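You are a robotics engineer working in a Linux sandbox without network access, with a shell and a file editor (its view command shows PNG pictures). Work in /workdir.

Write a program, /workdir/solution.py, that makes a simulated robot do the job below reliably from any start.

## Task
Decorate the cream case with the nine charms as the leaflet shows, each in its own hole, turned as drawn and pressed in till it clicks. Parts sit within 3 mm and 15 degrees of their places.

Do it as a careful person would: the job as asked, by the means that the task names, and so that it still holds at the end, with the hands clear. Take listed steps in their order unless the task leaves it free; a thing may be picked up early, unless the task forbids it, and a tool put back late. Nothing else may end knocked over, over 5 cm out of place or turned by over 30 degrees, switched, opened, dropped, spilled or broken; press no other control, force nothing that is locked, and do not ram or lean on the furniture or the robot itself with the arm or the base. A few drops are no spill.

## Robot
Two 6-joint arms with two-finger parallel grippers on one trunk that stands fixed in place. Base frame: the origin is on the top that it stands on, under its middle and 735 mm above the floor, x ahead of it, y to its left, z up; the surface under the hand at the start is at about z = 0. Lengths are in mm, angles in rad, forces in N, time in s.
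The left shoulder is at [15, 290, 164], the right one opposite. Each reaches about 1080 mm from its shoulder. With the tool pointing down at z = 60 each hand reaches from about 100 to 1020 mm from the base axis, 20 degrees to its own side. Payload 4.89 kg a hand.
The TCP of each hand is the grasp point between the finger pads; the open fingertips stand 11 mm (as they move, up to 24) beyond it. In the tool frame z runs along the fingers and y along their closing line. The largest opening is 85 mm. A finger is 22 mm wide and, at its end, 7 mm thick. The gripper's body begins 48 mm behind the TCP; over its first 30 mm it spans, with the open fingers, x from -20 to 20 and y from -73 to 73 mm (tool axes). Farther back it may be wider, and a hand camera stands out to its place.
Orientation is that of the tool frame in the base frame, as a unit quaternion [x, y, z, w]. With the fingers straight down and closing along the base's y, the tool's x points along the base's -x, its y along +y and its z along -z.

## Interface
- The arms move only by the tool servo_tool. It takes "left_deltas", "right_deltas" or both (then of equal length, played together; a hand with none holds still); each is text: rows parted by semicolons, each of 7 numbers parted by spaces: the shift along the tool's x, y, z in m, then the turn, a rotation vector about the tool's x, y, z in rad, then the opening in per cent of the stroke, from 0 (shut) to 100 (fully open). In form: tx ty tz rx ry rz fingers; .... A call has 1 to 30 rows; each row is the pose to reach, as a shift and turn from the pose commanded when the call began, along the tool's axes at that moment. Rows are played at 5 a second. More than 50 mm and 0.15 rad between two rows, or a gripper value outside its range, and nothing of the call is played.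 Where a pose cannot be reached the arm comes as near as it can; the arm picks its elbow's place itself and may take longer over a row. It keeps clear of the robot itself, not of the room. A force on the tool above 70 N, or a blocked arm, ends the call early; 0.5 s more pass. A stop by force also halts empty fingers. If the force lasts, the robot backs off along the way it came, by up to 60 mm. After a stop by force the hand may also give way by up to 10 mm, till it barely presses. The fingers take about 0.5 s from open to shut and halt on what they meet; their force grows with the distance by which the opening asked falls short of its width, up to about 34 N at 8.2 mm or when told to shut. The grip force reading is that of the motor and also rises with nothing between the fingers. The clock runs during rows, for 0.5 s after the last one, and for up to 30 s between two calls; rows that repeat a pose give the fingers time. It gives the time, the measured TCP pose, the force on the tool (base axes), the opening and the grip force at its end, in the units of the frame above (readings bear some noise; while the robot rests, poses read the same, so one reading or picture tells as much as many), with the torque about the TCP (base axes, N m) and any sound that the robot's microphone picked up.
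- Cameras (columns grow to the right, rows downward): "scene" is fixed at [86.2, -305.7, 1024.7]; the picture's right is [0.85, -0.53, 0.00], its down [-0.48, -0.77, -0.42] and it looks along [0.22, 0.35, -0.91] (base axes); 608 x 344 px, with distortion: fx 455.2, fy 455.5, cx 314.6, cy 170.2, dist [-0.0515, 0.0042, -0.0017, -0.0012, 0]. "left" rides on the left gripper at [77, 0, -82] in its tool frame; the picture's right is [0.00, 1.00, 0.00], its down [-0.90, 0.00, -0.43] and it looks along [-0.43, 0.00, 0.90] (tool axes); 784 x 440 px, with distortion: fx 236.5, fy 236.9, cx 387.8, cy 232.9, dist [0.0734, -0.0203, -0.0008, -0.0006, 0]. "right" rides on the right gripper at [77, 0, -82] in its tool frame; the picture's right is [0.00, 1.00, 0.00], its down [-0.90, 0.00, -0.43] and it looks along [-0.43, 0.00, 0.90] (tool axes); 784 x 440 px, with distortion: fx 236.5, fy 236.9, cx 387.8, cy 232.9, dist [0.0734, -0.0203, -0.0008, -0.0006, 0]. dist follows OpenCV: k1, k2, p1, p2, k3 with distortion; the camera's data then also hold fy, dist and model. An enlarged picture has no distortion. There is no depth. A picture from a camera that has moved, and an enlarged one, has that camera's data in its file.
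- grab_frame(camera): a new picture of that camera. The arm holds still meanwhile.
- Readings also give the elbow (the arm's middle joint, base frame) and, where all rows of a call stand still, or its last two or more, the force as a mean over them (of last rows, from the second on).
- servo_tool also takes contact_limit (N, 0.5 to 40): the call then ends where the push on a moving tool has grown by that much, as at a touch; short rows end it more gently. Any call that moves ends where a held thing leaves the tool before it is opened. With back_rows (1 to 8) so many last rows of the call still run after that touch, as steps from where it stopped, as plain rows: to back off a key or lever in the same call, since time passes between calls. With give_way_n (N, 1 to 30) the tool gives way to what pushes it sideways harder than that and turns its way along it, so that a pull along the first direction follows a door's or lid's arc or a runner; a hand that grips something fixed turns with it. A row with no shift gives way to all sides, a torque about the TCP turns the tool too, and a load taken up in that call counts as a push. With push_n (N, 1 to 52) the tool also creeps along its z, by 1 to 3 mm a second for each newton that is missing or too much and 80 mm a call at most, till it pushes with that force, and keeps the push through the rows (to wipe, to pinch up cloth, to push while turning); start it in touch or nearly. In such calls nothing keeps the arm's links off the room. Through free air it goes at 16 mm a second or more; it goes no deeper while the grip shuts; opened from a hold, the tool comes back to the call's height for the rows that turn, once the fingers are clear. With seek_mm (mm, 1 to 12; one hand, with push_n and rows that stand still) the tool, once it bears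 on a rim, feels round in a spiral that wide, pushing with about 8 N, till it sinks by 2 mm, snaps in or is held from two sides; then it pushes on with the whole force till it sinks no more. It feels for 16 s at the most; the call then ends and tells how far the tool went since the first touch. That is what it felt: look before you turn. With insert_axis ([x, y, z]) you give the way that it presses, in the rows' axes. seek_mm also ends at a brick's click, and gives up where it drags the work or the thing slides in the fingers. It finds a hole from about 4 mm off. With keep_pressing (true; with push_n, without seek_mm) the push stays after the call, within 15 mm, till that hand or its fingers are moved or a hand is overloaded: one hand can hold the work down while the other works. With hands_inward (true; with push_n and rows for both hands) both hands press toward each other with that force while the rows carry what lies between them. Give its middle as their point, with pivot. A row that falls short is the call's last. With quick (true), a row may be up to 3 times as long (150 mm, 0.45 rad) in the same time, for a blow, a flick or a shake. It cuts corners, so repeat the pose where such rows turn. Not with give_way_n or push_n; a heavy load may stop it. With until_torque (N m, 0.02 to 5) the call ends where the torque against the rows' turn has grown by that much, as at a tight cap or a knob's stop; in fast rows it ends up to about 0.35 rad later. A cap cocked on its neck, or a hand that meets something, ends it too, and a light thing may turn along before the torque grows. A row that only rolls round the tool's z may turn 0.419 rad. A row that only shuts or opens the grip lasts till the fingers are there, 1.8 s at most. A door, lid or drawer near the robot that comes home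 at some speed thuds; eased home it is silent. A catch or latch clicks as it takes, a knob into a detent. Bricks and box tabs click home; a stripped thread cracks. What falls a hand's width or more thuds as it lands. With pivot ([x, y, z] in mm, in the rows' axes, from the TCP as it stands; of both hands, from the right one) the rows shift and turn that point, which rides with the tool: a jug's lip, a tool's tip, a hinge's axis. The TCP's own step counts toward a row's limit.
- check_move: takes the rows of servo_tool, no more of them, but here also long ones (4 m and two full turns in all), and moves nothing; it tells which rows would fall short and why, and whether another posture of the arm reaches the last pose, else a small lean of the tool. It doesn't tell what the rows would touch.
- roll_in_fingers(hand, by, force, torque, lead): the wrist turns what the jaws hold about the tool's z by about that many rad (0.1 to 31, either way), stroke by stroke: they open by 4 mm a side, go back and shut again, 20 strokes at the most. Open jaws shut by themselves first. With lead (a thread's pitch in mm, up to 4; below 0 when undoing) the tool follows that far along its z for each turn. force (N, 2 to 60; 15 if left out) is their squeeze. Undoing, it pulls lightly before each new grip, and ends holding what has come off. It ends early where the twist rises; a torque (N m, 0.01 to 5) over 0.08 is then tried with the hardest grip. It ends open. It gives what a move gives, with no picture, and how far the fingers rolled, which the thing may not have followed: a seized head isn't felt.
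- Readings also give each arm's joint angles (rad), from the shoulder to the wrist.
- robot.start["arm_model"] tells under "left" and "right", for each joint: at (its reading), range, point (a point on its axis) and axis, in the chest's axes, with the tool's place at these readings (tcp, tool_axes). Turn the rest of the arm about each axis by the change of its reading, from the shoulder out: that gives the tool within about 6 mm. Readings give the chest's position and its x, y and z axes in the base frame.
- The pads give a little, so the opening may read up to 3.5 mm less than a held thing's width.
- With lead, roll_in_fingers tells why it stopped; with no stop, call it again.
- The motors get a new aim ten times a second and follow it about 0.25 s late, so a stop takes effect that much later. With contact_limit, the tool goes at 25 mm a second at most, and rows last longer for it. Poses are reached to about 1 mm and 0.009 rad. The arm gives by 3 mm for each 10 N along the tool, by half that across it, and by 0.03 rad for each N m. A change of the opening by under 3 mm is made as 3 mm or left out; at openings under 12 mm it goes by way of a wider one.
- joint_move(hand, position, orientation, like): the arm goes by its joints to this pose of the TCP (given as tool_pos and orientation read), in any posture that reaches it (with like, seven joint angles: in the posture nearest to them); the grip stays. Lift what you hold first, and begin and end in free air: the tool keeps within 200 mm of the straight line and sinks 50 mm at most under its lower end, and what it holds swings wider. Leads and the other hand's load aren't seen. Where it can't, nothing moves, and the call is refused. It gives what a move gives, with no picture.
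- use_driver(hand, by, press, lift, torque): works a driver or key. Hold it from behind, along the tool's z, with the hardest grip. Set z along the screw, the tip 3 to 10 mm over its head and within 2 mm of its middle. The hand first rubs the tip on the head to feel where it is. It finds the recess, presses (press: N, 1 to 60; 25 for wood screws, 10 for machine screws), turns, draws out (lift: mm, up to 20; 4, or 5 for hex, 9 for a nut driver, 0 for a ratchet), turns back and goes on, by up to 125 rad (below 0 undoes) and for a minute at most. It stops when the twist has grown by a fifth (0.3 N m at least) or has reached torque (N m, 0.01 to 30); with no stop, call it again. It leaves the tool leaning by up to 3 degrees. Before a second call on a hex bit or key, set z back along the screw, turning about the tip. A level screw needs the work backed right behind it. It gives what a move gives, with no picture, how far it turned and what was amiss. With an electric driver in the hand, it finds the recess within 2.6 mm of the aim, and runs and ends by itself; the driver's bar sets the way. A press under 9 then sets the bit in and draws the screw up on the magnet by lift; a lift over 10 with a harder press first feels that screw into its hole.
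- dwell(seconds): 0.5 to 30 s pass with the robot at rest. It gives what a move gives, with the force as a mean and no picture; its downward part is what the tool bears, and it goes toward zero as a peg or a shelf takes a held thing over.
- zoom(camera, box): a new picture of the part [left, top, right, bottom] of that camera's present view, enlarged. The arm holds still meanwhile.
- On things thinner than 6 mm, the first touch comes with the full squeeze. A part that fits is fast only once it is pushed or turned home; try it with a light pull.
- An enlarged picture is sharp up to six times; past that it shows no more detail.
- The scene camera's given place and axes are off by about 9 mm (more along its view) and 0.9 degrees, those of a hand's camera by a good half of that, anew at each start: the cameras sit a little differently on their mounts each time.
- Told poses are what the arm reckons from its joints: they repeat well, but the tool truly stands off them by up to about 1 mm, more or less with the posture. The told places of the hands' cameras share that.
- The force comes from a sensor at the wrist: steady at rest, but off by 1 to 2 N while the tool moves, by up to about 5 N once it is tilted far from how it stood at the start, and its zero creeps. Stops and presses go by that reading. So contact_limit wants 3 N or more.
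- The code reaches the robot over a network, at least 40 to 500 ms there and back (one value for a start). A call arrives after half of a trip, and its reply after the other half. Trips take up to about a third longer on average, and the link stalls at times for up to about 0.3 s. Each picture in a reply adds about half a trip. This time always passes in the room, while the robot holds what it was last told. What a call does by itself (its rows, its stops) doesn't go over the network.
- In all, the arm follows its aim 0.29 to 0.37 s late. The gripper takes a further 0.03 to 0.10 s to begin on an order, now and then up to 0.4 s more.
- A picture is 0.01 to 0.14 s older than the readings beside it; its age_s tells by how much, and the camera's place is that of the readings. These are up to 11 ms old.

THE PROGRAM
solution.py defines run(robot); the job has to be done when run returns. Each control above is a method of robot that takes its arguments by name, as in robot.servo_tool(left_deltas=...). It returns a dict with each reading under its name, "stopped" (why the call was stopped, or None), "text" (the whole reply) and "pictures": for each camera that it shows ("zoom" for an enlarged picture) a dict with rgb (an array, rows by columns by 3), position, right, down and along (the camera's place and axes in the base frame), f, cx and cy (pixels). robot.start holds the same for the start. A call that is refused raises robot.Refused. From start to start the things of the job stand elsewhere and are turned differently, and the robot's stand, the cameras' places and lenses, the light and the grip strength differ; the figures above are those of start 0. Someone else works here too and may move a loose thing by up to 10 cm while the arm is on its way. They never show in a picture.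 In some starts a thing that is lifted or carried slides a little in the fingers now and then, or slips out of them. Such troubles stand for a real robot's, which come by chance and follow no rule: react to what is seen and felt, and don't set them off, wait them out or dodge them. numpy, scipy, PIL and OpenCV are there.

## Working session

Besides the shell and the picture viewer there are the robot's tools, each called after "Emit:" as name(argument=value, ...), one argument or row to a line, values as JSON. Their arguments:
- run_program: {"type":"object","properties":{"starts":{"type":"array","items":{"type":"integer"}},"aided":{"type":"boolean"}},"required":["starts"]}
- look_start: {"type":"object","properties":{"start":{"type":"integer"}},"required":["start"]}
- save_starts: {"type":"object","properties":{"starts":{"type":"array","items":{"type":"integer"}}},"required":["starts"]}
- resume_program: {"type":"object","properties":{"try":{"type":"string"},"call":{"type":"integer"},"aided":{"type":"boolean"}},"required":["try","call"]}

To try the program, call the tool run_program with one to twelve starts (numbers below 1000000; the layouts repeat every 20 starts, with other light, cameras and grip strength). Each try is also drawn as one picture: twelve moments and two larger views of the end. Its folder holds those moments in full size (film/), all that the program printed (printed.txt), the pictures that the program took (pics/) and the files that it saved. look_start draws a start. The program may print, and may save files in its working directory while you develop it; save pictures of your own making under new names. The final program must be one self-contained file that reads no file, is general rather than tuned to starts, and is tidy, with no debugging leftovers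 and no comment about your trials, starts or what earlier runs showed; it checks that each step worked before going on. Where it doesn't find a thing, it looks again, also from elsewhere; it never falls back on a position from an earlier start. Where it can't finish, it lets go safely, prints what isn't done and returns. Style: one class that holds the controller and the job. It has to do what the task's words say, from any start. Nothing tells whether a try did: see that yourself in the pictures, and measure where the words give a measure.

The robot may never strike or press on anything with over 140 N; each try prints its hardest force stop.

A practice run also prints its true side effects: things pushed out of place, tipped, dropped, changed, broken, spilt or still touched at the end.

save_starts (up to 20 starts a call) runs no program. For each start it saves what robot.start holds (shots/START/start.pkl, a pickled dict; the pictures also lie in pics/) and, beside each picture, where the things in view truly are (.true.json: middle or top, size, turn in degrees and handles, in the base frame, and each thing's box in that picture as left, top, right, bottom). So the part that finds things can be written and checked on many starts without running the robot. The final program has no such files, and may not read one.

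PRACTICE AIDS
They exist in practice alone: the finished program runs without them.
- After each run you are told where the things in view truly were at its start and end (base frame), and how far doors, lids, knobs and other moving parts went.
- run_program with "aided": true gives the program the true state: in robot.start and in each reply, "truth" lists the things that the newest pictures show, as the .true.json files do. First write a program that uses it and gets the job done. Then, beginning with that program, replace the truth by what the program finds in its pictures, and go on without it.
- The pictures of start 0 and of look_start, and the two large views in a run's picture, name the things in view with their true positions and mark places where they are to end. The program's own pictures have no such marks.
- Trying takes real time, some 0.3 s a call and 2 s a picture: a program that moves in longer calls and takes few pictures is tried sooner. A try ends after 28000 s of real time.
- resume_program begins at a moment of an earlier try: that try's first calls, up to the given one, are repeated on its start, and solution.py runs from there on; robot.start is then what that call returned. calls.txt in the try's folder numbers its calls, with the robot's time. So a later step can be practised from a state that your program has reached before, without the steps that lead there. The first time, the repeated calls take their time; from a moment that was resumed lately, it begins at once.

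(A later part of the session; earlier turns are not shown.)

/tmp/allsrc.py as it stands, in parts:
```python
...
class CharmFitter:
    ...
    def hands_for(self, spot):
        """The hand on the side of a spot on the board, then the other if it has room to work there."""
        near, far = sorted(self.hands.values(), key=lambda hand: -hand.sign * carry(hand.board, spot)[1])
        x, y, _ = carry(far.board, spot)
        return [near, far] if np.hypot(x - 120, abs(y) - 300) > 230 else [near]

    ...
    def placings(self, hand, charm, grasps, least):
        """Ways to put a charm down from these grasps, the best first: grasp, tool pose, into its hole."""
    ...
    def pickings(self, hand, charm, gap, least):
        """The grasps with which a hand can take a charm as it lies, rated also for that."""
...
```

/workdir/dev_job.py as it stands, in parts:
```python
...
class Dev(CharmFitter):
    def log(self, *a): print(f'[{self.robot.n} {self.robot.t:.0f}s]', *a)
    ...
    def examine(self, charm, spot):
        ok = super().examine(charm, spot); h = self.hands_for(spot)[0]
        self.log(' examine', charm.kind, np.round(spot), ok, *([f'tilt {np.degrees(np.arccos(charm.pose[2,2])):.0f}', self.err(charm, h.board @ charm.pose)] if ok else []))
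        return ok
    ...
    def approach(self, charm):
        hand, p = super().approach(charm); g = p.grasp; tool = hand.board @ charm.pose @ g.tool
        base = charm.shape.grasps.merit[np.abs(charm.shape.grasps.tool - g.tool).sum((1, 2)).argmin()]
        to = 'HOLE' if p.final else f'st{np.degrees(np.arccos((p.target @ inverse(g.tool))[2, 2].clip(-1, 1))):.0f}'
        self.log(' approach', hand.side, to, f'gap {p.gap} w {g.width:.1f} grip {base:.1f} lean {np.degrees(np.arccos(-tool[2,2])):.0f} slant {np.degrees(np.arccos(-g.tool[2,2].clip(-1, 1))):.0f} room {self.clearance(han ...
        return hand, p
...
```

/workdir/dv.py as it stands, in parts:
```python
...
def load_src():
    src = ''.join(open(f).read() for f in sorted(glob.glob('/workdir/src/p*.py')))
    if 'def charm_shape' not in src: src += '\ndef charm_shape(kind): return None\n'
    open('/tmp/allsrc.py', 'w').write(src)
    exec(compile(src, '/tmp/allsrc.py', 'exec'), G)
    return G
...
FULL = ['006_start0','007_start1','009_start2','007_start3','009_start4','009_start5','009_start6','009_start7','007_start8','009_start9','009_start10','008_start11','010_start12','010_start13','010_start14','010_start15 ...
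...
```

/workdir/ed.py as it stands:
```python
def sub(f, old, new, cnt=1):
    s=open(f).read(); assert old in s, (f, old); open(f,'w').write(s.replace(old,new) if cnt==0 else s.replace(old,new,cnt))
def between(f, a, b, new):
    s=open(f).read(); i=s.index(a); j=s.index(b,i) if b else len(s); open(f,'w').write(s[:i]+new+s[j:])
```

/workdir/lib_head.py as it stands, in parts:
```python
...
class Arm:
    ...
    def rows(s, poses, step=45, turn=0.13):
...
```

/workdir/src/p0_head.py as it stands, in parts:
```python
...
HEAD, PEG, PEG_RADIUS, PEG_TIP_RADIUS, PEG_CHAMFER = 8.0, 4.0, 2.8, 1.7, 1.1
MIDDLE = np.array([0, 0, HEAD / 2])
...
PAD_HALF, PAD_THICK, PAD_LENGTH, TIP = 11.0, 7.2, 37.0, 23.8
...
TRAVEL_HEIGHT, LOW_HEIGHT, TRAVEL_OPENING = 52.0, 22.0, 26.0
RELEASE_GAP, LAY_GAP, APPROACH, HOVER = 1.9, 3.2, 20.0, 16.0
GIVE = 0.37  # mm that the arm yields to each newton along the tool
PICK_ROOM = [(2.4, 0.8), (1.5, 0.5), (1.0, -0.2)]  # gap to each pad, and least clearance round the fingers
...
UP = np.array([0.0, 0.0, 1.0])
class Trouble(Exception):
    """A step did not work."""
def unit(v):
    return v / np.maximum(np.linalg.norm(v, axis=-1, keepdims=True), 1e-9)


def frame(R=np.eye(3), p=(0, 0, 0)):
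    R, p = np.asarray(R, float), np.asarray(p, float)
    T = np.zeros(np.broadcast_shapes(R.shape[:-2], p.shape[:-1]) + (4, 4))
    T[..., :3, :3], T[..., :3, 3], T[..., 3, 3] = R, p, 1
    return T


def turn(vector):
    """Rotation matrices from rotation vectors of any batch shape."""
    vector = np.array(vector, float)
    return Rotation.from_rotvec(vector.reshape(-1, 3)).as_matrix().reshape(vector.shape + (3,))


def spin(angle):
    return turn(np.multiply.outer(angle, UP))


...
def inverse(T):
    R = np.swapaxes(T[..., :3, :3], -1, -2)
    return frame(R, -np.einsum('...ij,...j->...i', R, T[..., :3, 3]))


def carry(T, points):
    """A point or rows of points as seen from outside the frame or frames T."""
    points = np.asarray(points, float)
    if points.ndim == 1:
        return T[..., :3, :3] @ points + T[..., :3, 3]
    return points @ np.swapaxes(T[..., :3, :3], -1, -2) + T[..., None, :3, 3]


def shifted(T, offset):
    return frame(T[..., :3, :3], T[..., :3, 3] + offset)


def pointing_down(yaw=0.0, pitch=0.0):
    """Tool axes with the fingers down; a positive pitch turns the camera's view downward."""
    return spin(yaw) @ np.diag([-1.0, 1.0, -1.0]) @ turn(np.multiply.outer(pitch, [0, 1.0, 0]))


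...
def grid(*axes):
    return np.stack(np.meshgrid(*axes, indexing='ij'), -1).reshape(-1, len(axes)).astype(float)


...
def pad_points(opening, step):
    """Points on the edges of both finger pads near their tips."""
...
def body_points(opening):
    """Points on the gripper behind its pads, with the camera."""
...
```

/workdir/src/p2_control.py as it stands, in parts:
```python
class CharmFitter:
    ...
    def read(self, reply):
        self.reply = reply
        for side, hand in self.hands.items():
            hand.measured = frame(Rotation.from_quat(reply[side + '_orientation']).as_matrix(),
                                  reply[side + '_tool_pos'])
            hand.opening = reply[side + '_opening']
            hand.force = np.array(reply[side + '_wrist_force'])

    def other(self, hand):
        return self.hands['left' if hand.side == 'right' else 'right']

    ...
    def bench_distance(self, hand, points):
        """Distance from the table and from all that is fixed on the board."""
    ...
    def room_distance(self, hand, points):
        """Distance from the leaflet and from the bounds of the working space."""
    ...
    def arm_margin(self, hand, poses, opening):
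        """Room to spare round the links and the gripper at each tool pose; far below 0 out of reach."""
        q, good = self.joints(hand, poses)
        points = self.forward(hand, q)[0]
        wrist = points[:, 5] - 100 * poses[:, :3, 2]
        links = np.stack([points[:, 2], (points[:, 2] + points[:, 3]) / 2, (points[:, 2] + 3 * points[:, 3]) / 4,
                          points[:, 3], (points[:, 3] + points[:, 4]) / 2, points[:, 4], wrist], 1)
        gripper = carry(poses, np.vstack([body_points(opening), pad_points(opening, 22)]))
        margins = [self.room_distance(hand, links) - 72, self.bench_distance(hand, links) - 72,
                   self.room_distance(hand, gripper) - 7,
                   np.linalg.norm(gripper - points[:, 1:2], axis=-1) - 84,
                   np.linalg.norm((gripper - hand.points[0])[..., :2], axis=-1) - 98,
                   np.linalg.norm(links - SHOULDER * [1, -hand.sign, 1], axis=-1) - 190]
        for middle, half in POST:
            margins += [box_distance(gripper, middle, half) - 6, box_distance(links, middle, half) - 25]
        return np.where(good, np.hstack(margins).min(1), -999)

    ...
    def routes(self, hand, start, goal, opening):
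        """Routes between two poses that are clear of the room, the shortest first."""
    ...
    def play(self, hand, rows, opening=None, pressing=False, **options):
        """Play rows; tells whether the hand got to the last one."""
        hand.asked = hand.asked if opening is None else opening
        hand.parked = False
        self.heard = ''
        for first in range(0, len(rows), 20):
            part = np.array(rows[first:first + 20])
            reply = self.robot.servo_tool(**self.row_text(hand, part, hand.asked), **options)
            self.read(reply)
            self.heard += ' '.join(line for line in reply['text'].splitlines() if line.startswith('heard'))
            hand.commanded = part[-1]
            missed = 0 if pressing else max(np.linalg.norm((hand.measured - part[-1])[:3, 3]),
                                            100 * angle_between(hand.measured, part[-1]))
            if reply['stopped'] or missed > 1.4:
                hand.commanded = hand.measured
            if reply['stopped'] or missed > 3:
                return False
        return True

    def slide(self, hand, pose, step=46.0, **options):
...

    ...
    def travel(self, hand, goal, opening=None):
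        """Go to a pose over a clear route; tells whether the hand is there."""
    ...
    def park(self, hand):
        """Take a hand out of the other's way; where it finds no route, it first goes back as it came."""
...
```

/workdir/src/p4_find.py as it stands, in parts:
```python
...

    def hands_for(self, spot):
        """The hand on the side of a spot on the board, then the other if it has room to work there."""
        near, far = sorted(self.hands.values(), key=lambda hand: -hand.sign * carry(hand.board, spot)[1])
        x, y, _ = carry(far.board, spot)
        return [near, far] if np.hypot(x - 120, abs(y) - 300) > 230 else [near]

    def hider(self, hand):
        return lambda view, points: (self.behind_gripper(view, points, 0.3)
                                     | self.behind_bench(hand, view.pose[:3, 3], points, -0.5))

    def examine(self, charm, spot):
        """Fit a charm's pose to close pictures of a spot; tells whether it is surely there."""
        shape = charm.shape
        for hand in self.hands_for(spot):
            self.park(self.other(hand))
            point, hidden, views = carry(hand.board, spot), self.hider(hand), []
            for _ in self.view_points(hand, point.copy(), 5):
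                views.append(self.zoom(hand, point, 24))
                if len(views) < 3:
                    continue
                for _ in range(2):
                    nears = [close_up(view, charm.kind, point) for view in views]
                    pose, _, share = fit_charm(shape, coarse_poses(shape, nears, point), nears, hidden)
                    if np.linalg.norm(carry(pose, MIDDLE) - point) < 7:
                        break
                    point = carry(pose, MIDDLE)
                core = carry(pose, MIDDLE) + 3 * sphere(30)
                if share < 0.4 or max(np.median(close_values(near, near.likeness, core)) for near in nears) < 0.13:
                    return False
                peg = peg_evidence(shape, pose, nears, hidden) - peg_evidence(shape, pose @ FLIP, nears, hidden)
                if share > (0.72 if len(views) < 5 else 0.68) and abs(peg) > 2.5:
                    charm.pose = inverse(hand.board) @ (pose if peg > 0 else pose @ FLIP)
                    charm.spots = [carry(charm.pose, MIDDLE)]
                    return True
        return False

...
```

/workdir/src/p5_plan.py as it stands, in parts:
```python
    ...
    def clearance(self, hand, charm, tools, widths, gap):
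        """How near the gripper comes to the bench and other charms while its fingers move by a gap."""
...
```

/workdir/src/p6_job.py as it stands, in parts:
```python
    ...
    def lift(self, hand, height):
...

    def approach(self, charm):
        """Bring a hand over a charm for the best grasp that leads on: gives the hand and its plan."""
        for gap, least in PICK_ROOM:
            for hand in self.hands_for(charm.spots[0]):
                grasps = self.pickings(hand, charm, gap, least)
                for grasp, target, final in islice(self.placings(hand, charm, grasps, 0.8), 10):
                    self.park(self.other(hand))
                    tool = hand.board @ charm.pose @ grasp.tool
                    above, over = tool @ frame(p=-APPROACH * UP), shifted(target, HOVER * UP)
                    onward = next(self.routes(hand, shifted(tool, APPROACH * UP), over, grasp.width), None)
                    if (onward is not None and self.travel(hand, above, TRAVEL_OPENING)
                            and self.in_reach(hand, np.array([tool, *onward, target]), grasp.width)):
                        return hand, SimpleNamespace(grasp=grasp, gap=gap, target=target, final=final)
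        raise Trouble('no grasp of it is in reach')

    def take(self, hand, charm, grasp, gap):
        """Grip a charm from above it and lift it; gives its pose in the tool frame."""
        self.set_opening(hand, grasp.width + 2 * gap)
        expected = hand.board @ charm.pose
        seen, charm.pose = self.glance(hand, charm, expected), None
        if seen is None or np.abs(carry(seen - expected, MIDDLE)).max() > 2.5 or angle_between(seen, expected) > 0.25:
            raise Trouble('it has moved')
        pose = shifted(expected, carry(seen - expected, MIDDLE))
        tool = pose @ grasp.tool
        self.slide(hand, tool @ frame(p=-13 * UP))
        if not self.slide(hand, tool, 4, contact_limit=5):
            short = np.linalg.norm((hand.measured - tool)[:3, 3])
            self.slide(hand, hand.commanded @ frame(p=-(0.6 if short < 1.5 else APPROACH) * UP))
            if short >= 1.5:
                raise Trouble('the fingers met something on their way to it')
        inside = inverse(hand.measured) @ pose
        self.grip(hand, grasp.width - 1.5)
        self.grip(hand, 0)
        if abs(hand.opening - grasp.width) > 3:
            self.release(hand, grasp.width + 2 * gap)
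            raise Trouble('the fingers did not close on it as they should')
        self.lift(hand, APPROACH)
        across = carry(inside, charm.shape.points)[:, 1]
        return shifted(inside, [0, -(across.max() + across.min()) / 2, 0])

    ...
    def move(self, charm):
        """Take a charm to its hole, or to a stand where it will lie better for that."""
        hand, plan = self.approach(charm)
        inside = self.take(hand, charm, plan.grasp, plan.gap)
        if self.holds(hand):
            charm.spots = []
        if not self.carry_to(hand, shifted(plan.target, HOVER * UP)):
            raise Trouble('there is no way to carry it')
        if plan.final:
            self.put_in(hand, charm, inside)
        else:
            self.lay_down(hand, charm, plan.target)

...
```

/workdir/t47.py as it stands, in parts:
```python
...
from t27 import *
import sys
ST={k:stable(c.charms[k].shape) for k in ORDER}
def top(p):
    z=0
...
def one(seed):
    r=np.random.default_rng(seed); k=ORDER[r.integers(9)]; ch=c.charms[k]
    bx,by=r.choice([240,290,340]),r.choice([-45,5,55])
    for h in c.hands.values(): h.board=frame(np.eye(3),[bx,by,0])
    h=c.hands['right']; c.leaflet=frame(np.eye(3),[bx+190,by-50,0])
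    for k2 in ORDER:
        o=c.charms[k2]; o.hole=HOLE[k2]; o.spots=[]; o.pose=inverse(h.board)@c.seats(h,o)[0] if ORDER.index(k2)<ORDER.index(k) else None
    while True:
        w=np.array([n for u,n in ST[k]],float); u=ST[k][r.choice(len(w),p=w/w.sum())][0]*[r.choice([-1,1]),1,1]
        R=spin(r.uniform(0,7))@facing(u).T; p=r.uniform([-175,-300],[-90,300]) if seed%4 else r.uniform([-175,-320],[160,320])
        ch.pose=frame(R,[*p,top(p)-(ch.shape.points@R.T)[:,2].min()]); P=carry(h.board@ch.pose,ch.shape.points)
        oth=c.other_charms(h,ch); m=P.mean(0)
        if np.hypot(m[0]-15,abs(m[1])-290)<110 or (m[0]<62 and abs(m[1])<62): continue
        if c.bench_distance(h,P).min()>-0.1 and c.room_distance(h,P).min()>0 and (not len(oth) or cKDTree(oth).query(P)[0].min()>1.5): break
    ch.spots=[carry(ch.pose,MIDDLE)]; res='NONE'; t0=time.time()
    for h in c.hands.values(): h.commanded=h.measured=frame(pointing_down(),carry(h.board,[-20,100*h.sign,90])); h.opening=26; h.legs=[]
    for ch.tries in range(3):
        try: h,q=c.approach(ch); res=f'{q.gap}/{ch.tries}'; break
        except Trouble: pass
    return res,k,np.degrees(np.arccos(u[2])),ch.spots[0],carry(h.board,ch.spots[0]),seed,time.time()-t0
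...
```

```bash
cd /workdir; export OMP_NUM_THREADS=1 OPENBLAS_NUM_THREADS=1; cat > t48.py <<'E'
from t47 import *
np.set_printoptions(suppress=True,precision=2,linewidth=170)
for seed in map(int,sys.argv[1:]):
    r=one(seed); ch=c.charms[r[1]]; print(seed,r[1],round(r[2]),'board',r[3].round(),'base',r[4].round(),[h.side for h in c.hands_for(ch.spots[0])])
    for h in c.hands.values():
        g=c.pickings(h,ch,1.0,-0.2); P=list(islice(c.placings(h,ch,g,0.8),10)); out=[]
        for grasp,target,final in P[:4]:
            tool=h.board@ch.pose@grasp.tool; above,over=tool@frame(p=-APPROACH*UP),shifted(target,HOVER*UP)
            out.append((final,next(c.routes(h,shifted(tool,APPROACH*UP),over,grasp.width),None) is not None,next(c.routes(h,h.commanded,above,TRAVEL_OPENING),None) is not None))
        print('   ',h.side,'grasps',len(g),'placings',len(P),out)
E
python t48.py 92 94 113 168 523 546 594
```

```text
92 raindrop 90 board [-161.  225.    7.] base [129. 280.   7.] ['left']
    left grasps 0 placings 0 []
    right grasps 75 placings 10 [(np.False_, True, True), (np.False_, True, True), (np.False_, True, True), (np.False_, True, True)]
94 flower 90 board [-151. -144.    8.] base [ 89. -89.   8.] ['right']
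    left grasps 319 placings 10 [(np.False_, True, True), (np.False_, True, True), (np.False_, True, True), (np.False_, True, True)]
    right grasps 311 placings 10 [(np.False_, True, False), (np.False_, True, False), (np.False_, False, False), (np.False_, False, False)]
113 heart 33 board [-134.  298.    8.] base [106. 353.   8.] ['left']
    left grasps 0 placings 0 []
    right grasps 386 placings 10 [(np.True_, True, True), (np.True_, True, True), (np.True_, True, True), (np.True_, True, True)]
168 diamond 36 board [-35. 220.  13.] base [205. 175.  13.] ['left']
    left grasps 0 placings 0 []
    right grasps 2 placings 10 [(np.True_, True, True), (np.True_, True, True), (np.False_, True, True), (np.False_, True, True)]
523 heart 90 board [-120. -178.   12.] base [ 120. -123.   12.] ['right']
    left grasps 21 placings 10 [(np.False_, True, True), (np.False_, True, True), (np.False_, True, True), (np.False_, True, True)]
    right grasps 0 placings 0 []
546 heart 90 board [-119.  299.    6.] base [221. 354.   6.] ['left']
    left grasps 0 placings 0 []
    right grasps 90 placings 10 [(np.False_, True, True), (np.False_, True, True), (np.False_, True, True), (np.False_, True, True)]
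594 clover 90 board [-176.  -27.    8.] base [ 64. -22.   8.] ['right', 'left']
    left grasps 0 placings 0 []
    right grasps 0 placings 0 []
```

```bash
cd /workdir; export OMP_NUM_THREADS=1 OPENBLAS_NUM_THREADS=1; cat > e.py <<'E'
from ed import *
sub('src/p2_control.py',"""            part = np.array(rows[first:first + 20])
""","""            part = np.array(rows[first:first + 20])
            length = np.linalg.norm((part[-1] - hand.commanded)[:3, 3])
""")
sub('src/p2_control.py',"missed > 3:","missed > 3 + length / 80:")
between('src/p4_find.py',"    def hands_for(self, spot):","    def hider(",'''    def hands_for(self, charm, spot):
        """The hand on the side of a spot, then the other if it has room there or the first keeps failing."""
        near, far = sorted(self.hands.values(), key=lambda hand: -hand.sign * carry(hand.board, spot)[1])
        x, y, _ = carry(far.board, spot)
        return [near, far] if np.hypot(x - 120, abs(y) - 300) > 230 or charm.tries > 3 else [near]

''')
sub('src/p4_find.py',"self.hands_for(spot):","self.hands_for(charm, spot):")
sub('src/p6_job.py',"self.hands_for(charm.spots[0])","self.hands_for(charm, charm.spots[0])")
sub('dev_job.py',"self.hands_for(spot)","self.hands_for(charm, spot)")
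E
PYTHONPATH=. python e.py; sed -i 's/c.hands_for(ch.spots/c.hands_for(ch,ch.spots/' t44.py t46.py t48.py; grep -n -A8 "def hands_for" src/p4_find.py; ./mk.sh dev_job.py; python -c "import solution"
```

```text
44:    def hands_for(self, charm, spot):
45-        """The hand on the side of a spot, then the other if it has room there or the first keeps failing."""
46-        near, far = sorted(self.hands.values(), key=lambda hand: -hand.sign * carry(hand.board, spot)[1])
47-        x, y, _ = carry(far.board, spot)
48-        return [near, far] if np.hypot(x - 120, abs(y) - 300) > 230 or charm.tries > 3 else [near]
49-
50-    def hider(self, hand):
51-        return lambda view, points: (self.behind_gripper(view, points, 0.3)
52-                                     | self.behind_bench(hand, view.pose[:3, 3], points, -0.5))
```

Emit:
run_program(
  starts=[33,34,36,37,38,39,48],
  aided=true,
)

```text
start 33: the program ran to its end; ended at 635 s after 532 calls; force stops 0; side effects: none; picture: runs/031_start33/film.png
truly, at the start (base frame, mm): red heart charm middle [250.0, -85.0, 12.0], turned 103.0 degrees; yellow star charm middle [129.0, -127.0, 12.0], turned 130.0 degrees; pink flower charm middle [115.0, -44.0, 12.0], turned 50.0 degrees; green clover charm middle [113.0, -185.0, 12.0], turned -29.0 degrees; blue raindrop charm middle [335.0, -91.0, 12.0], turned -5.0 degrees; purple diamond charm middle [112.0, 46.0, 12.0], turned -41.0 degrees; black arrow charm middle [257.0, -250.0, 12.0], turned 107.0 degrees; orange sun charm middle [307.0, 287.0, 6.0], turned -108.0 degrees; teal hexagon charm middle [269.0, 242.0, 12.0], turned -10.0 degrees; charm case leaflet middle [507.0, 67.0, 133.0], turned -89.0 degrees; cream charm case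 middle [240.0, 5.0, 25.0], turned -90.0 degrees; charm stand middle [245.0, 162.0, 12.0], turned -90.0 degrees; steel case form middle [240.0, 5.0, 17.0], turned -90.0 degrees; charm case board middle [240.0, 5.0, 3.0], turned -90.0 degrees
truly, at the end (base frame, mm): red heart charm middle [274.0, 27.0, 34.0], turned -90.0 degrees; yellow star charm middle [275.0, -17.0, 34.0], turned -90.0 degrees; pink flower charm middle [255.0, 5.0, 34.0], turned -29.0 degrees; green clover charm middle [236.0, 27.0, 34.0], turned -177.0 degrees; blue raindrop charm middle [405.0, -109.0, 9.0], turned 141.0 degrees; purple diamond charm middle [217.0, 5.0, 34.0], turned 91.0 degrees; black arrow charm middle [257.0, -250.0, 12.0], turned 107.0 degrees; orange sun charm middle [307.0, 287.0, 6.0], turned -108.0 degrees; teal hexagon charm middle [269.0, 242.0, 12.0], turned -10.0 degrees; charm stand middle [245.0, -152.0, 12.0], turned -90.0 degrees; charm stand middle [245.0, 162.0, 12.0], turned -90.0 degrees; charm case leaflet middle [507.0, 67.0, 133.0], turned -89.0 degrees

start 34: the program ran to its end; ended at 970 s after 611 calls; force stops 0; side effects: none; picture: runs/031_start34/film.png
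truly, at the start (base frame, mm): red heart charm middle [364.0, -143.0, 12.0], turned -111.0 degrees; yellow star charm middle [84.0, 98.0, 8.0], turned -96.0 degrees; pink flower charm middle [185.0, 96.0, 12.0], turned 35.0 degrees; green clover charm middle [111.0, 176.0, 12.0], turned 137.0 degrees; blue raindrop charm middle [259.0, -228.0, 12.0], turned 166.0 degrees; purple diamond charm middle [371.0, 236.0, 12.0], turned -158.0 degrees; black arrow charm middle [337.0, -279.0, 6.0], turned 174.0 degrees; orange sun charm middle [251.0, 251.0, 12.0], turned -13.0 degrees; teal hexagon charm middle [314.0, 241.0, 12.0], turned -141.0 degrees; charm case leaflet middle [516.0, -70.0, 133.0], turned -96.0 degrees; charm stand middle [245.0, -152.0, 12.0], turned -90.0 degrees; cream charm case middle [240.0, 5.0, 25.0], turned -90.0 degrees; charm stand middle [245.0, 163.0, 12.0], turned -90.0 degrees; steel case form middle [240.0, 5.0, 17.0], turned -90.0 degrees; charm case board middle [240.0, 5.0, 3.0], turned -90.0 degrees
truly, at the end (base frame, mm): red heart charm middle [274.0, 27.0, 34.0], turned -90.0 degrees; yellow star charm middle [273.0, -18.0, 34.0], turned 127.0 degrees; pink flower charm middle [255.0, 5.0, 34.0], turned -88.0 degrees; green clover charm middle [236.0, 27.0, 34.0], turned 89.0 degrees; blue raindrop charm middle [236.0, -17.0, 34.0], turned -90.0 degrees; purple diamond charm middle [217.0, 5.0, 34.0], turned -90.0 degrees; black arrow charm middle [198.0, 27.0, 34.0], turned -89.0 degrees; orange sun charm middle [198.0, -17.0, 34.0], turned -30.0 degrees; teal hexagon charm middle [181.0, 5.0, 34.0], turned -150.0 degrees; charm stand middle [245.0, -154.0, 12.0], turned -91.0 degrees; charm stand middle [245.0, 162.0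, 12.0], turned -90.0 degrees; charm case leaflet middle [516.0, -70.0, 133.0], turned -96.0 degrees

start 36: the program ran to its end; ended at 710 s after 525 calls; force stops 0; side effects: none; picture: runs/031_start36/film.png
truly, at the start (base frame, mm): red heart charm middle [284.0, -322.0, 6.0], turned -168.0 degrees; yellow star charm middle [289.0, 173.0, 13.0], turned -174.0 degrees; pink flower charm middle [113.0, -239.0, 12.0], turned 62.0 degrees; green clover charm middle [178.0, 247.0, 6.0], turned -133.0 degrees; blue raindrop charm middle [369.0, -257.0, 12.0], turned -86.0 degrees; purple diamond charm middle [124.0, 108.0, 12.0], turned 10.0 degrees; black arrow charm middle [234.0, -293.0, 12.0], turned -166.0 degrees; orange sun charm middle [157.0, 53.0, 14.0], turned 167.0 degrees; teal hexagon charm middle [119.0, -1.0, 12.0], turned 15.0 degrees; charm case leaflet middle [533.0, -4.0, 133.0], turned -98.0 degrees; cream charm case middle [240.0, -45.0, 25.0], turned -90.0 degrees; steel case form middle [240.0, -45.0, 17.0], turned -90.0 degrees; charm case board middle [240.0, -45.0, 3.0], turned -90.0 degrees; charm stand middle [245.0, -202.0, 12.0], turned -90.0 degrees; charm stand middle [245.0, 113.0, 12.0], turned -90.0 degrees
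truly, at the end (base frame, mm): red heart charm middle [274.0, -23.0, 34.0], turned -91.0 degrees; yellow star charm middle [274.0, -68.0, 34.0], turned -160.0 degrees; pink flower charm middle [255.0, -45.0, 34.0], turned -87.0 degrees; green clover charm middle [236.0, -23.0, 34.0], turned -89.0 degrees; blue raindrop charm middle [236.0, -67.0, 34.0], turned -92.0 degrees; purple diamond charm middle [217.0, -45.0, 34.0], turned -89.0 degrees; black arrow charm middle [198.0, -23.0, 34.0], turned -91.0 degrees; orange sun charm middle [197.0, -67.0, 34.0], turned -120.0 degrees; teal hexagon charm middle [181.0, -45.0, 34.0], turned -149.0 degrees; charm stand middle [245.0, -202.0, 12.0], turned -90.0 degrees; charm stand middle [245.0, 113.0, 12.0], turned -90.0 degrees

start 37: the program ran to its end; ended at 642 s after 493 calls; force stops 0; side effects: none; picture: runs/031_start37/film.png
truly, at the start (base frame, mm): red heart charm middle [356.0, -227.0, 14.0], turned -126.0 degrees; green clover charm middle [157.0, 203.0, 12.0], turned 30.0 degrees; purple diamond charm middle [372.0, 185.0, 12.0], turned -47.0 degrees; orange sun charm middle [245.0, 194.0, 12.0], turned 40.0 degrees; teal hexagon charm middle [303.0, 182.0, 12.0], turned 20.0 degrees; charm case leaflet middle [526.0, 56.0, 133.0], turned -91.0 degrees
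truly, at the end (base frame, mm): red heart charm middle [273.0, -22.0, 34.0], turned -90.0 degrees; yellow star charm middle [273.0, -66.0, 34.0], turned -17.0 degrees; pink flower charm middle [254.0, -44.0, 34.0], turned 91.0 degrees; green clover charm middle [235.0, -22.0, 34.0], turned 3.0 degrees; blue raindrop charm middle [236.0, -66.0, 34.0], turned -89.0 degrees; purple diamond charm middle [216.0, -45.0, 34.0], turned -89.0 degrees; black arrow charm middle [198.0, -23.0, 34.0], turned -90.0 degrees; orange sun charm middle [197.0, -67.0, 34.0], turned -118.0 degrees; teal hexagon charm middle [180.0, -45.0, 34.0], turned 30.0 degrees; charm stand middle [245.0, 113.0, 12.0], turned -90.0 degrees; charm stand middle [245.0, -202.0, 12.0], turned -90.0 degrees; charm case leaflet middle [526.0, 56.0, 133.0], turned -91.0 degrees

start 38: the program ran to its end; ended at 795 s after 457 calls; force stops 0; side effects: none; picture: runs/031_start38/film.png
truly, at the start (base frame, mm): red heart charm middle [303.0, -290.0, 12.0], turned -26.0 degrees; yellow star charm middle [110.0, -4.0, 12.0], turned -141.0 degrees; pink flower charm middle [122.0, -178.0, 12.0], turned -5.0 degrees; green clover charm middle [106.0, -91.0, 12.0], turned -5.0 degrees; blue raindrop charm middle [307.0, -135.0, 12.0], turned 31.0 degrees; purple diamond charm middle [325.0, 80.0, 20.0], turned -30.0 degrees; black arrow charm middle [241.0, -295.0, 12.0], turned 45.0 degrees; orange sun charm middle [350.0, 213.0, 12.0], turned -164.0 degrees; teal hexagon charm middle [252.0, 212.0, 12.0], turned -94.0 degrees; charm case leaflet middle [529.0, 48.0, 133.0], turned -87.0 degrees; charm stand middle [245.0, -202.0, 12.0], turned -90.0 degrees; cream charm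 case middle [240.0, -45.0, 25.0], turned -90.0 degrees; steel case form middle [240.0, -45.0, 17.0], turned -90.0 degrees
truly, at the end (base frame, mm): red heart charm middle [274.0, -23.0, 34.0], turned -88.0 degrees; yellow star charm middle [274.0, -66.0, 34.0], turned -16.0 degrees; pink flower charm middle [255.0, -45.0, 34.0], turned -31.0 degrees; green clover charm middle [236.0, -23.0, 34.0], turned -2.0 degrees; blue raindrop charm middle [237.0, -67.0, 34.0], turned -92.0 degrees; purple diamond charm middle [217.0, -45.0, 34.0], turned -89.0 degrees; black arrow charm middle [198.0, -23.0, 34.0], turned -90.0 degrees; orange sun charm middle [198.0, -67.0, 34.0], turned 92.0 degrees; teal hexagon charm middle [181.0, -45.0, 34.0], turned 150.0 degrees; charm stand middle [245.0, 113.0, 12.0], turned -90.0 degrees; charm stand middle [245.0, -202.0, 12.0], turned -90.0 degrees; charm case leaflet middle [529.0, 48.0, 133.0], turned -87.0 degrees

start 39: the program ran to its end; ended at 619 s after 500 calls; force stops 0; side effects: none; picture: runs/031_start39/film.png
truly, at the start (base frame, mm): red heart charm middle [352.0, -278.0, 6.0], turned -61.0 degrees; yellow star charm middle [218.0, 3.0, 12.0], turned -59.0 degrees; pink flower charm middle [234.0, -149.0, 14.0], turned 85.0 degrees; green clover charm middle [238.0, 161.0, 14.0], turned -106.0 degrees; blue raindrop charm middle [345.0, -236.0, 12.0], turned 13.0 degrees; purple diamond charm middle [300.0, 239.0, 12.0], turned 119.0 degrees; black arrow charm middle [302.0, -230.0, 12.0], turned 140.0 degrees; orange sun charm middle [218.0, 218.0, 12.0], turned -156.0 degrees; teal hexagon charm middle [371.0, 230.0, 12.0], turned 0.0 degrees; charm case leaflet middle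 [613.0, -82.0, 133.0], turned -87.0 degrees; cream charm case middle [340.0, 5.0, 25.0], turned -90.0 degrees; steel case form middle [340.0, 5.0, 17.0], turned -90.0 degrees; charm stand middle [345.0, -152.0, 12.0], turned -90.0 degrees; charm stand middle [345.0, 163.0, 12.0], turned -90.0 degrees; charm case board middle [340.0, 5.0, 3.0], turned -90.0 degrees
truly, at the end (base frame, mm): red heart charm middle [373.0, 27.0, 34.0], turned -91.0 degrees; yellow star charm middle [372.0, -18.0, 34.0], turned 127.0 degrees; pink flower charm middle [354.0, 5.0, 34.0], turned 30.0 degrees; green clover charm middle [335.0, 27.0, 34.0], turned 94.0 degrees; blue raindrop charm middle [336.0, -17.0, 34.0], turned -87.0 degrees; purple diamond charm middle [316.0, 5.0, 34.0], turned 89.0 degrees; black arrow charm middle [298.0, 27.0, 34.0], turned -88.0 degrees; orange sun charm middle [297.0, -17.0, 34.0], turned -28.0 degrees; teal hexagon charm middle [280.0, 5.0, 34.0], turned -30.0 degrees; charm stand middle [345.0, 163.0, 12.0], turned -90.0 degrees; charm stand middle [345.0, -152.0, 12.0], turned -90.0 degrees

start 48: the program ran to its end; ended at 532 s after 473 calls; force stops 0; side effects: none; picture: runs/031_start48/film.png
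truly, at the start (base frame, mm): red heart charm middle [303.0, -266.0, 6.0], turned -21.0 degrees; yellow star charm middle [146.0, -141.0, 6.0], turned -153.0 degrees; pink flower charm middle [181.0, -222.0, 12.0], turned -115.0 degrees; green clover charm middle [392.0, 239.0, 12.0], turned 95.0 degrees; blue raindrop charm middle [237.0, -233.0, 12.0], turned -31.0 degrees; purple diamond charm middle [350.0, 235.0, 12.0], turned -116.0 degrees; black arrow charm middle [335.0, -215.0, 12.0], turned 2.0 degrees; orange sun charm middle [264.0, 233.0, 12.0], turned -116.0 degrees; teal hexagon charm middle [184.0, 118.0, 14.0], turned -95.0 degrees; charm case leaflet middle [571.0, -61.0, 133.0], turned -88.0 degrees; cream charm case middle [290.0, 5.0, 25.0], turned -90.0 degrees; steel case form middle [290.0, 5.0, 17.0], turned -90.0 degrees; charm case board middle [290.0, 5.0, 3.0], turned -90.0 degrees; charm stand middle [295.0, -152.0, 12.0], turned -90.0 degrees; charm stand middle [295.0, 163.0, 12.0], turned -90.0 degrees
truly, at the end (base frame, mm): red heart charm middle [323.0, 27.0, 34.0], turned -91.0 degrees; yellow star charm middle [324.0, -16.0, 34.0], turned -18.0 degrees; pink flower charm middle [304.0, 5.0, 34.0], turned 151.0 degrees; green clover charm middle [285.0, 27.0, 34.0], turned 91.0 degrees; blue raindrop charm middle [286.0, -16.0, 34.0], turned -86.0 degrees; purple diamond charm middle [266.0, 5.0, 34.0], turned -91.0 degrees; black arrow charm middle [248.0, 27.0, 34.0], turned -90.0 degrees; orange sun charm middle [247.0, -17.0, 34.0], turned 91.0 degrees; teal hexagon charm middle [230.0, 5.0, 34.0], turned -90.0 degrees; charm stand middle [295.0, -152.0, 12.0], turned -90.0 degrees; charm stand middle [295.0,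 163.0, 12.0], turned -90.0 degrees
```

```bash
cd /workdir; python lg.py runs/031_* | cut -c1-300; awk '/ATTEMPT raindrop 0/,/ATTEMPT clover 0/' runs/031_start33/log.txt | cut -c1-200 | head -50
```

```text
== runs/031_start33
251 raindrop 0: t90 r st50 w18.6 g2.5 l9 s90 r2.1 => False the fingers did not close on it as they should
275 raindrop 1: t90 r st50 w18.2 g1.5 l6 s90 r0.7 gap1.5 DOWN 1.1 [-0.1 -0.6  0.6] => False
303 raindrop 2: t37 r HOLE w18.6 g2.8 l37 s0 r2.4 [326 False {} to go [-71.8 128.6 -6.7] F [-0.7 0. 1.7] op 0.0 row 5 (right hand): the held thing left the tool] => False it slipped out of the fingers
326 raindrop 3: S S t90 => False no grasp of it is in reach
363 raindrop 4: t90 => False no grasp of it is in reach
372 raindrop 5: t80 => False no grasp of it is in reach
421 raindrop 6: t82 => False no grasp of it is in reach
430 raindrop 7: t90 => False no grasp of it is in reach
439 raindrop 8: t90 => False no grasp of it is in reach
448 raindrop 9: t92 => False no grasp of it is in reach
457 raindrop 10: t92 => False no grasp of it is in reach
466 raindrop 11: t92 => False no grasp of it is in reach
475 raindrop 12: t92 => False no grasp of it is in reach
484 raindrop 13: t90 => False no grasp of it is in reach
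493 raindrop 14: t90 => False no grasp of it is in reach
502 raindrop 15: t90 => False no grasp of it is in reach
511 raindrop 16: t90 => False no grasp of it is in reach
520 raindrop 17: t90 => False no grasp of it is in reach
Stopped: the raindrop charm cannot be put in: no grasp of it is in reach.
Not pressed in: raindrop, arrow, sun, hexagon.
END he0 st0 fl1 cl3 ra-129Z9.0 di1 ar-163Z12.0 su12Z6.0 he20Z12.0 done 5 tries 23 cpu 72
== runs/031_start34
436 arrow 0: t91 r st50 w15.7 g4.8 l11 s80 r5.0 [459 False {} to go [-0.5 -0.9 0. ] F [1.7 1.1 0. ] op 0.0 row 13 (right hand): the held thing left the tool] => False it slipped out of the fingers
459 arrow 1: S S t91 r st100 w15.9 g1.4 l29 s120 r-0.1 gap1.0 [506 False {} to go [ 1. -1.3 -3.8] F [-4.6 0.1 8.4] op 0.0] [508 False {} to go [-0.6 0.6 4.2] F [-0.1 -0.9 -2.5] op 18.0] => False the fingers did not close on it as they should
508 arrow 2: t89 r st51 w8.0 g3.0 l11 s90 r0.4 gap1.0 DOWN -0.1 [2.  1.  0.7] => False
All nine charms are pressed in.
END he0 st1 fl2 cl-1 ra0 di0 ar1 su0 he0 done 9 tries 14 cpu 69
== runs/031_start36
All nine charms are pressed in.
END he-1 st2 fl3 cl1 ra-2 di1 ar-1 su0 he1 done 9 tries 11 cpu 58
== runs/031_start37
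179 heart 0: t89 r st51 w8.0 g2.3 l13 s90 r0.8 gap1.5 DOWN -0.8 [ 1.2 -0.5  2. ] => False
All nine charms are pressed in.
END he0 st1 fl1 cl3 ra1 di1 ar0 su2 he0 done 9 tries 10 cpu 57
== runs/031_start38
All nine charms are pressed in.
END he2 st2 fl-1 cl-2 ra-2 di1 ar0 su2 he0 done 9 tries 9 cpu 55
== runs/031_start39
All nine charms are pressed in.
END he-1 st1 fl0 cl4 ra3 di-1 ar2 su2 he0 done 9 tries 10 cpu 58
== runs/031_start48
323 hexagon 0: t91 l st50 w8.0 g3.8 l2 s90 r2.0 => False the fingers did not close on it as they should
All nine charms are pressed in.
END he-1 st0 fl1 cl1 ra4 di-1 ar0 su1 he0 done 9 tries 10 cpu 56
[251 317s] ATTEMPT raindrop 0
[262 328s]  examine raindrop [ 94. -94.  13.] True tilt 90 err [-0.5  0.2  0.8] tilt 0.2 yaw -0.6
[266 336s]  approach right st50 gap 2.4 w 18.6 grip 2.5 lean 9 slant 90 room 2.1
[269 339s]   glance free shift [-0.1  0.  -0. ] turn 0.7 err [-0.5  0.1  0.9] tilt 0.6 yaw -1.6
[275 347s] RESULT raindrop False the fingers did not close on it as they should
[275 347s] ATTEMPT raindrop 1
[284 354s]  examine raindrop [ 95. -94.  13.] True tilt 90 err [ 0.1 -0.   0.2] tilt -0.2 yaw -0.1
[288 363s]  approach right st50 gap 1.5 w 18.2 grip 1.5 lean 6 slant 90 room 0.7
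[290 364s]   glance free shift [-0.4  0.5 -0.2] turn 0.7 err [-0.4  0.4  0.4] tilt 0.4 yaw -1.3
[293 369s]    play False {} to go [-0.  -0.2 -0.2] F [-0.2 -0.2  0.4] op 16.4  row 2 (right hand): the held thing left the tool
[295 371s]   took 15.6
[298 378s]   lay
[300 381s]    play False {'contact_limit': 3} to go [ 0.1  0.1 -3.6] F [ 0.3 -0.6  0.9] op 15.6  row 5 (right hand): CONTACT
[301 382s]   DOWN 1.1 [-0.1 -0.6  0.6]
[303 385s] RESULT raindrop False 
[303 385s] ATTEMPT raindrop 2
[312 392s]  examine raindrop [  78. -168.   25.] True tilt 37 err [-0.1 -0.2 -0. ] tilt 0.8 yaw 0.6
[316 403s]  approach right HOLE gap 2.4 w 18.6 grip 2.8 lean 37 slant 0 room 2.4
[319 406s]   glance free shift [0.2 0.3 0.1] turn 0.3 err [-0.3 -0.4 -0.3] tilt 0.7 yaw 0.2
[324 412s]   took 18.8
[326 414s]    play False {} to go [-71.8 128.6  -6.7] F [-0.7  0.   1.7] op 0.0  row 5 (right hand): the held thing left the tool
[326 414s] RESULT raindrop False it slipped out of the fingers
[326 414s] ATTEMPT raindrop 3
[338 425s]  survey right 4
[352 436s]  survey left 4
[363 450s]  examine raindrop [ 160. -110.    7.] True tilt 90 err [-0.2 -0.3  0.8] tilt 0.3 yaw -0.7
[363 450s] RESULT raindrop False no grasp of it is in reach
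[363 450s] ATTEMPT raindrop 4
[372 459s]  examine raindrop [ 165. -112.    9.] True tilt 90 err [-0.3 -0.4  0.5] tilt -0.1 yaw 0.3
[372 459s] RESULT raindrop False no grasp of it is in reach
[372 459s] ATTEMPT raindrop 5
[381 469s]  examine raindrop [ 165. -112.    9.] True tilt 80 err [0.4 0.2 0.4] tilt -9.6 yaw 13.3
[381 469s] RESULT raindrop False no grasp of it is in reach
[381 469s] ATTEMPT clover 0
```

```bash
cd /workdir; python - <<'E'
import cv2,numpy as np,glob
fs=sorted(glob.glob('runs/031_start33/pics/*.png'),key=lambda f:int(f.split('/')[-1].split('_')[0]))
z=[f for f in fs if 'zoom' in f][-3:]; r=[f for f in fs if 'right' in f][-4:-3]
print(z,r)
im=[cv2.resize(cv2.imread(f),(600,337)) for f in z+r]
cv2.imwrite('v/a.png',np.vstack([np.hstack(im[:2]),np.hstack(im[2:])]))
E
```

```text
['runs/031_start33/pics/571_zoom.png', 'runs/031_start33/pics/574_zoom.png', 'runs/031_start33/pics/577_zoom.png'] ['runs/031_start33/pics/369_right.png']
```

View /workdir/v/a.png

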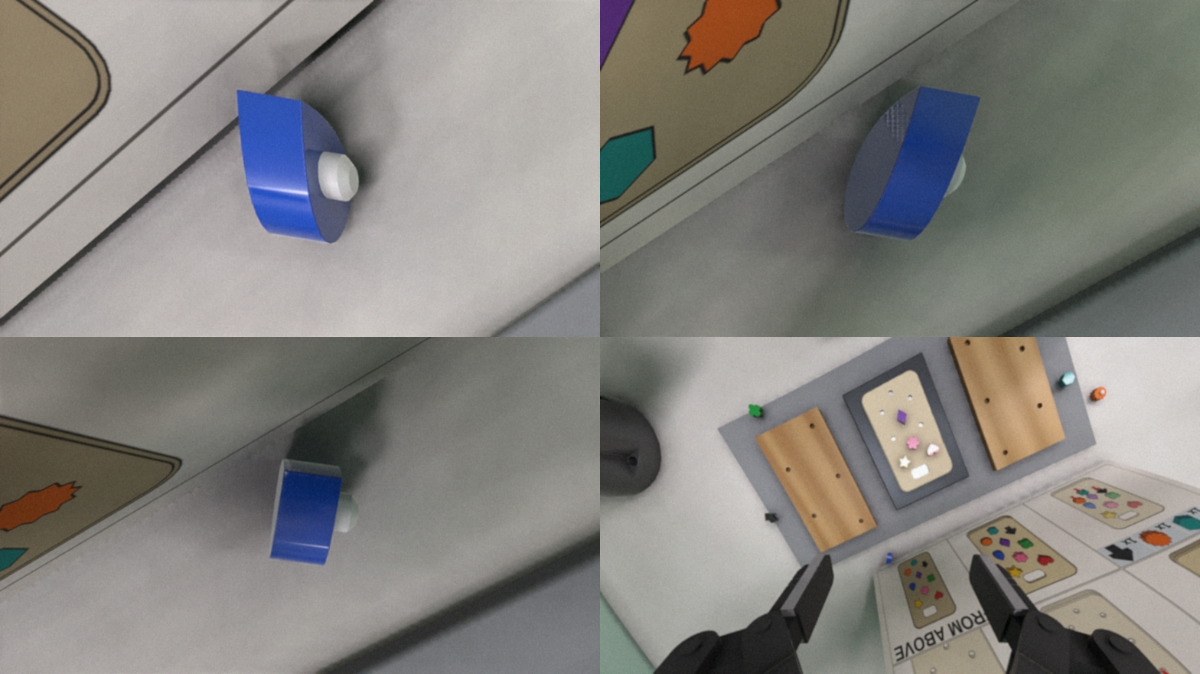

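```bash
cd /workdir; export OMP_NUM_THREADS=1 OPENBLAS_NUM_THREADS=1; cat > t49.py <<'E'
from dv import *
globals().update(load_src())
np.set_printoptions(suppress=True,precision=1,linewidth=170)
for i,f in enumerate(FULL):
    S,T,H,L=pickle.load(open('runs/'+f+'/shots.pkl','rb')); t=[v for k,v in T.items() if 'leaflet' in k] if isinstance(T,dict) else [v for v in T if 'leaflet' in v['name']]
    if t: print(i,carry(inverse(L),t[0]['centre']), round(np.degrees(np.arctan2(L[1,0],L[0,0]))-t[0]['yaw']-90,1),end=' | ')
print(t[0])
E
python t49.py
```

```text
0 [ 97.6   6.6 133. ] -1.0 | 1 [102.1  -3.4 133. ] 0.5 | 2 [106.1  -3.4 133. ] 0.0 | 3 [ 94.1   4.6 133. ] 0.5 | 4 [ 96.6  -3.3 133. ] 0.3 | 5 [ 96.9  -3.9 133. ] -0.7 | 6 [101.8  -0.1 133. ] 0.0 | 7 [ 98.1   1.9 133. ] -0.3 | 8 [101.6  -1.2 133. ] 0.0 | 9 [ 96.1  -0.7 133. ] -0.5 | 10 [106.4   1.1 133. ] 0.8 | 11 [ 98.2  -5.3 133. ] 0.2 | 12 [ 95.5   6.9 133. ] -0.2 | 13 [ 97.8   5.4 133. ] 0.3 | 14 [105.6  -7.  133. ] -0.0 | 15 [ 99.3  -0.5 133. ] -1.0 | 16 [100.1  -0.3 133. ] 0.2 | 17 [100.1   2.6 133. ] -1.0 | 18 [100.4   1.  133. ] 0.0 | 19 [ 94.4  -2.2 133. ] 0.0 | {'name': 'charm case leaflet', 'centre': [613.0, -82.0, 133.0], 'size': [420.0, 193.0, 265.0], 'yaw': -87.0, 'tilt': 0, 'foot_top_z': [0.0, 265.0]}
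```

```bash
cd /workdir; export OMP_NUM_THREADS=1 OPENBLAS_NUM_THREADS=1; cat > e.py <<'E'
from ed import *
sub('src/p2_control.py',"""        gripper = carry(poses, np.vstack([body_points(opening), pad_points(opening, 22)]))
        margins = [self.room_distance(hand, links) - 72, self.bench_distance(hand, links) - 72,
                   self.room_distance(hand, gripper) - 7,
""","""        body, pads = carry(poses, body_points(opening)), carry(poses, pad_points(opening, 22))
        gripper = np.hstack([body, pads])
        margins = [self.room_distance(hand, links) - 72, self.bench_distance(hand, links) - 72,
                   self.room_distance(hand, body) - 7, self.room_distance(hand, pads),
""")
open('src/p5_plan.py','a').write('''
    def way_out(self, hand, charm):
        """The short shift along the bench after which a charm would offer the most grasps."""
        pose, counts = charm.pose, []
        ways = DRAG * spin((np.arange(8) + self.chance.uniform()) * np.pi / 4)[:, 0]
        for way in ways:
            swept = carry(hand.board @ shifted(pose, np.outer([0.3, 0.6, 1], way)), charm.shape.points)
            charm.pose = shifted(pose, way)
            free = self.bench_distance(hand, swept).min() > -1.8
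            counts.append(len(self.pickings(hand, charm, *PICK_ROOM[0])) if free else 0)
        charm.pose = pose
        if not max(counts):
            raise Trouble('no grasp of it is in reach')
        return hand.board[:3, :3] @ ways[np.argmax(counts)]

    def drag_poses(self, hand, charm, way):
        """Tool poses with the shut fingertips bearing on a charm, from which they can draw it one way."""
        pose = hand.board @ charm.pose
        place = [*carry(pose, MIDDLE)[:2], carry(pose, charm.shape.points)[:, 2].min() + HEAD + PEG - 2]
        yaw, lean, ahead = grid(np.arange(12) * np.pi / 6, [0, 0.15], [0, 2.5, 5]).T
        axes = turn(np.outer(lean, unit(np.cross(UP, way)))) @ pointing_down(yaw, 0 * yaw)
        tools = frame(axes, place + np.outer(ahead, unit(way)) - TIP * axes[:, :, 2])
        room = np.min([[self.clearance(hand, charm, each, 0 * yaw, 0), self.arm_margin(hand, each, 0)]
                       for each in (tools, shifted(tools, way))], (0, 1))
        order = np.argsort(0.3 * ahead + 6 * lean - np.minimum(room, 4))
        return tools[order][room[order] > 0]
''')
sub('src/p0_head.py',"RELEASE_GAP, LAY_GAP, APPROACH, HOVER = 1.9, 3.2, 20.0, 16.0","RELEASE_GAP, LAY_GAP, APPROACH, HOVER, DRAG = 1.9, 3.2, 20.0, 16.0, 22.0")
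sub('src/p6_job.py',"""        raise Trouble('no grasp of it is in reach')

    def take(""","""        return None, None

    def drag(self, charm):
        \"\"\"Draw a charm that cannot be gripped where it lies into the open, with the shut fingertips on it.\"\"\"
        hands = self.hands_for(charm, charm.spots[0])
        way = self.way_out(hands[0], charm)
        for hand in hands:
            self.park(self.other(hand))
            for tool in self.drag_poses(hand, charm, way)[:8]:
                if self.travel(hand, shifted(tool, HOVER * UP), 0):
                    self.slide(hand, tool, 1.5, contact_limit=3)
                    self.slide(hand, shifted(hand.commanded, way - UP), 3, pressing=True)
                    charm.spots, charm.pose = [charm.spots[0] + 0.7 * way @ hand.board[:3, :3]], None
                    self.lift(hand, APPROACH)
                    return
        raise Trouble('no grasp of it is in reach')

    def take(""")
sub('src/p6_job.py','''gives the hand and its plan."""''','''the hand and its plan, or two Nones."""''')
sub('src/p6_job.py',"""        hand, plan = self.approach(charm)
""","""        hand, plan = self.approach(charm)
        if hand is None:
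            return self.drag(charm)
""")
sub('dev_job.py',"""        hand, p = super().approach(charm); g =""","""        hand, p = super().approach(charm)
        if hand is None: return hand, p
        g =""")
sub('dev_job.py',"""    def take(self""","""    def drag(self, charm):
        a = charm.spots[0]; self.log('  DRAG from', np.round(a)); super().drag(charm); self.log('  TO', np.round(charm.spots[0]))
    def take(self""")
E
PYTHONPATH=. python e.py; ./mk.sh dev_job.py
python - <<'E'
s=open('t47.py').read()
s=s.replace("""        try: h,q=c.approach(ch); res=f'{q.gap}/{ch.tries}'; break
        except Trouble: pass""","""        ch.tries*=2; h,q=c.approach(ch)
        if h is not None: res=f'{q.gap}/{ch.tries}'; break
        try:
            hs=c.hands_for(ch,ch.spots[0]); way=c.way_out(hs[0],ch)
            if any(c.travel(h,shifted(t,HOVER*UP),0) for h in hs for t in c.drag_poses(h,ch,way)[:8]): res=f'drag/{ch.tries}'; break
        except Trouble: pass""").replace("ch.spots=[carry(ch.pose,MIDDLE)];","ch.spots=[carry(ch.pose,MIDDLE)]; ch.tries=0;")
s=s.replace("""        ch.pose=frame(R,[*p,top(p)""","""        if MODE=='leaf': p=r.uniform([150,-250],[170,150])
        if MODE=='edge': p=r.uniform([-110,-230],[120,230])
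        ch.pose=frame(R,[*p,top(p)""").replace("c.leaflet=frame(np.eye(3),[bx+190,by-50,0])","c.leaflet=frame(np.eye(3),[bx+170,by-50,0])")
s=s.replace("""        if np.hypot(m[0]-15""","""        if MODE=='leaf' and c.room_distance(h,P).min()>2: continue
        if MODE=='edge' and c.bench_distance(h,P[P[:,2]>P[:,2].min()+4]).min()>2: continue
        if np.hypot(m[0]-15""").replace("    ch.spots=[carry(ch.pose,MIDDLE)]; ch.tries","    if MODE=='leaf': c.leaflet[0,3]-=r.uniform(-2,9)\n    ch.spots=[carry(ch.pose,MIDDLE)]; ch.tries").replace("import sys\n","import sys\nMODE=sys.argv[2] if len(sys.argv)>2 else ''\n")
open('t47.py','w').write(s)
E
time timeout 280 python t47.py 100 leaf; time timeout 280 python t47.py 100 edge
```

```text
multiprocessing.pool.RemoteTraceback: 
"""
Traceback (most recent call last):
  File "/workdir/t47.py", line 43, in one
    return res,k,np.degrees(np.arccos(u[2])),ch.spots[0],carry(h.board,ch.spots[0]),seed,time.time()-t0
                                                               ^^^^^^^
AttributeError: 'NoneType' object has no attribute 'board'
"""

The above exception was the direct cause of the following exception:

Traceback (most recent call last):
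  File "/workdir/t47.py", line 45, in <module>
    with Pool(2) as p: R=p.map(one,range(int(sys.argv[1])),4)
                         ~~~~~^^^^^^^^^^^^^^^^^^^^^^^^^^^^^^^
AttributeError: 'NoneType' object has no attribute 'board'

real	0m40.218s
user	1m13.076s
sys	0m0.321s
multiprocessing.pool.RemoteTraceback: 
"""
Traceback (most recent call last):
  File "/workdir/t47.py", line 43, in one
    return res,k,np.degrees(np.arccos(u[2])),ch.spots[0],carry(h.board,ch.spots[0]),seed,time.time()-t0
                                                               ^^^^^^^
AttributeError: 'NoneType' object has no attribute 'board'
"""

The above exception was the direct cause of the following exception:

Traceback (most recent call last):
  File "/workdir/t47.py", line 45, in <module>
    with Pool(2) as p: R=p.map(one,range(int(sys.argv[1])),4)
                         ~~~~~^^^^^^^^^^^^^^^^^^^^^^^^^^^^^^^
AttributeError: 'NoneType' object has no attribute 'board'

real	0m21.879s
user	0m36.684s
sys	0m0.254s
```

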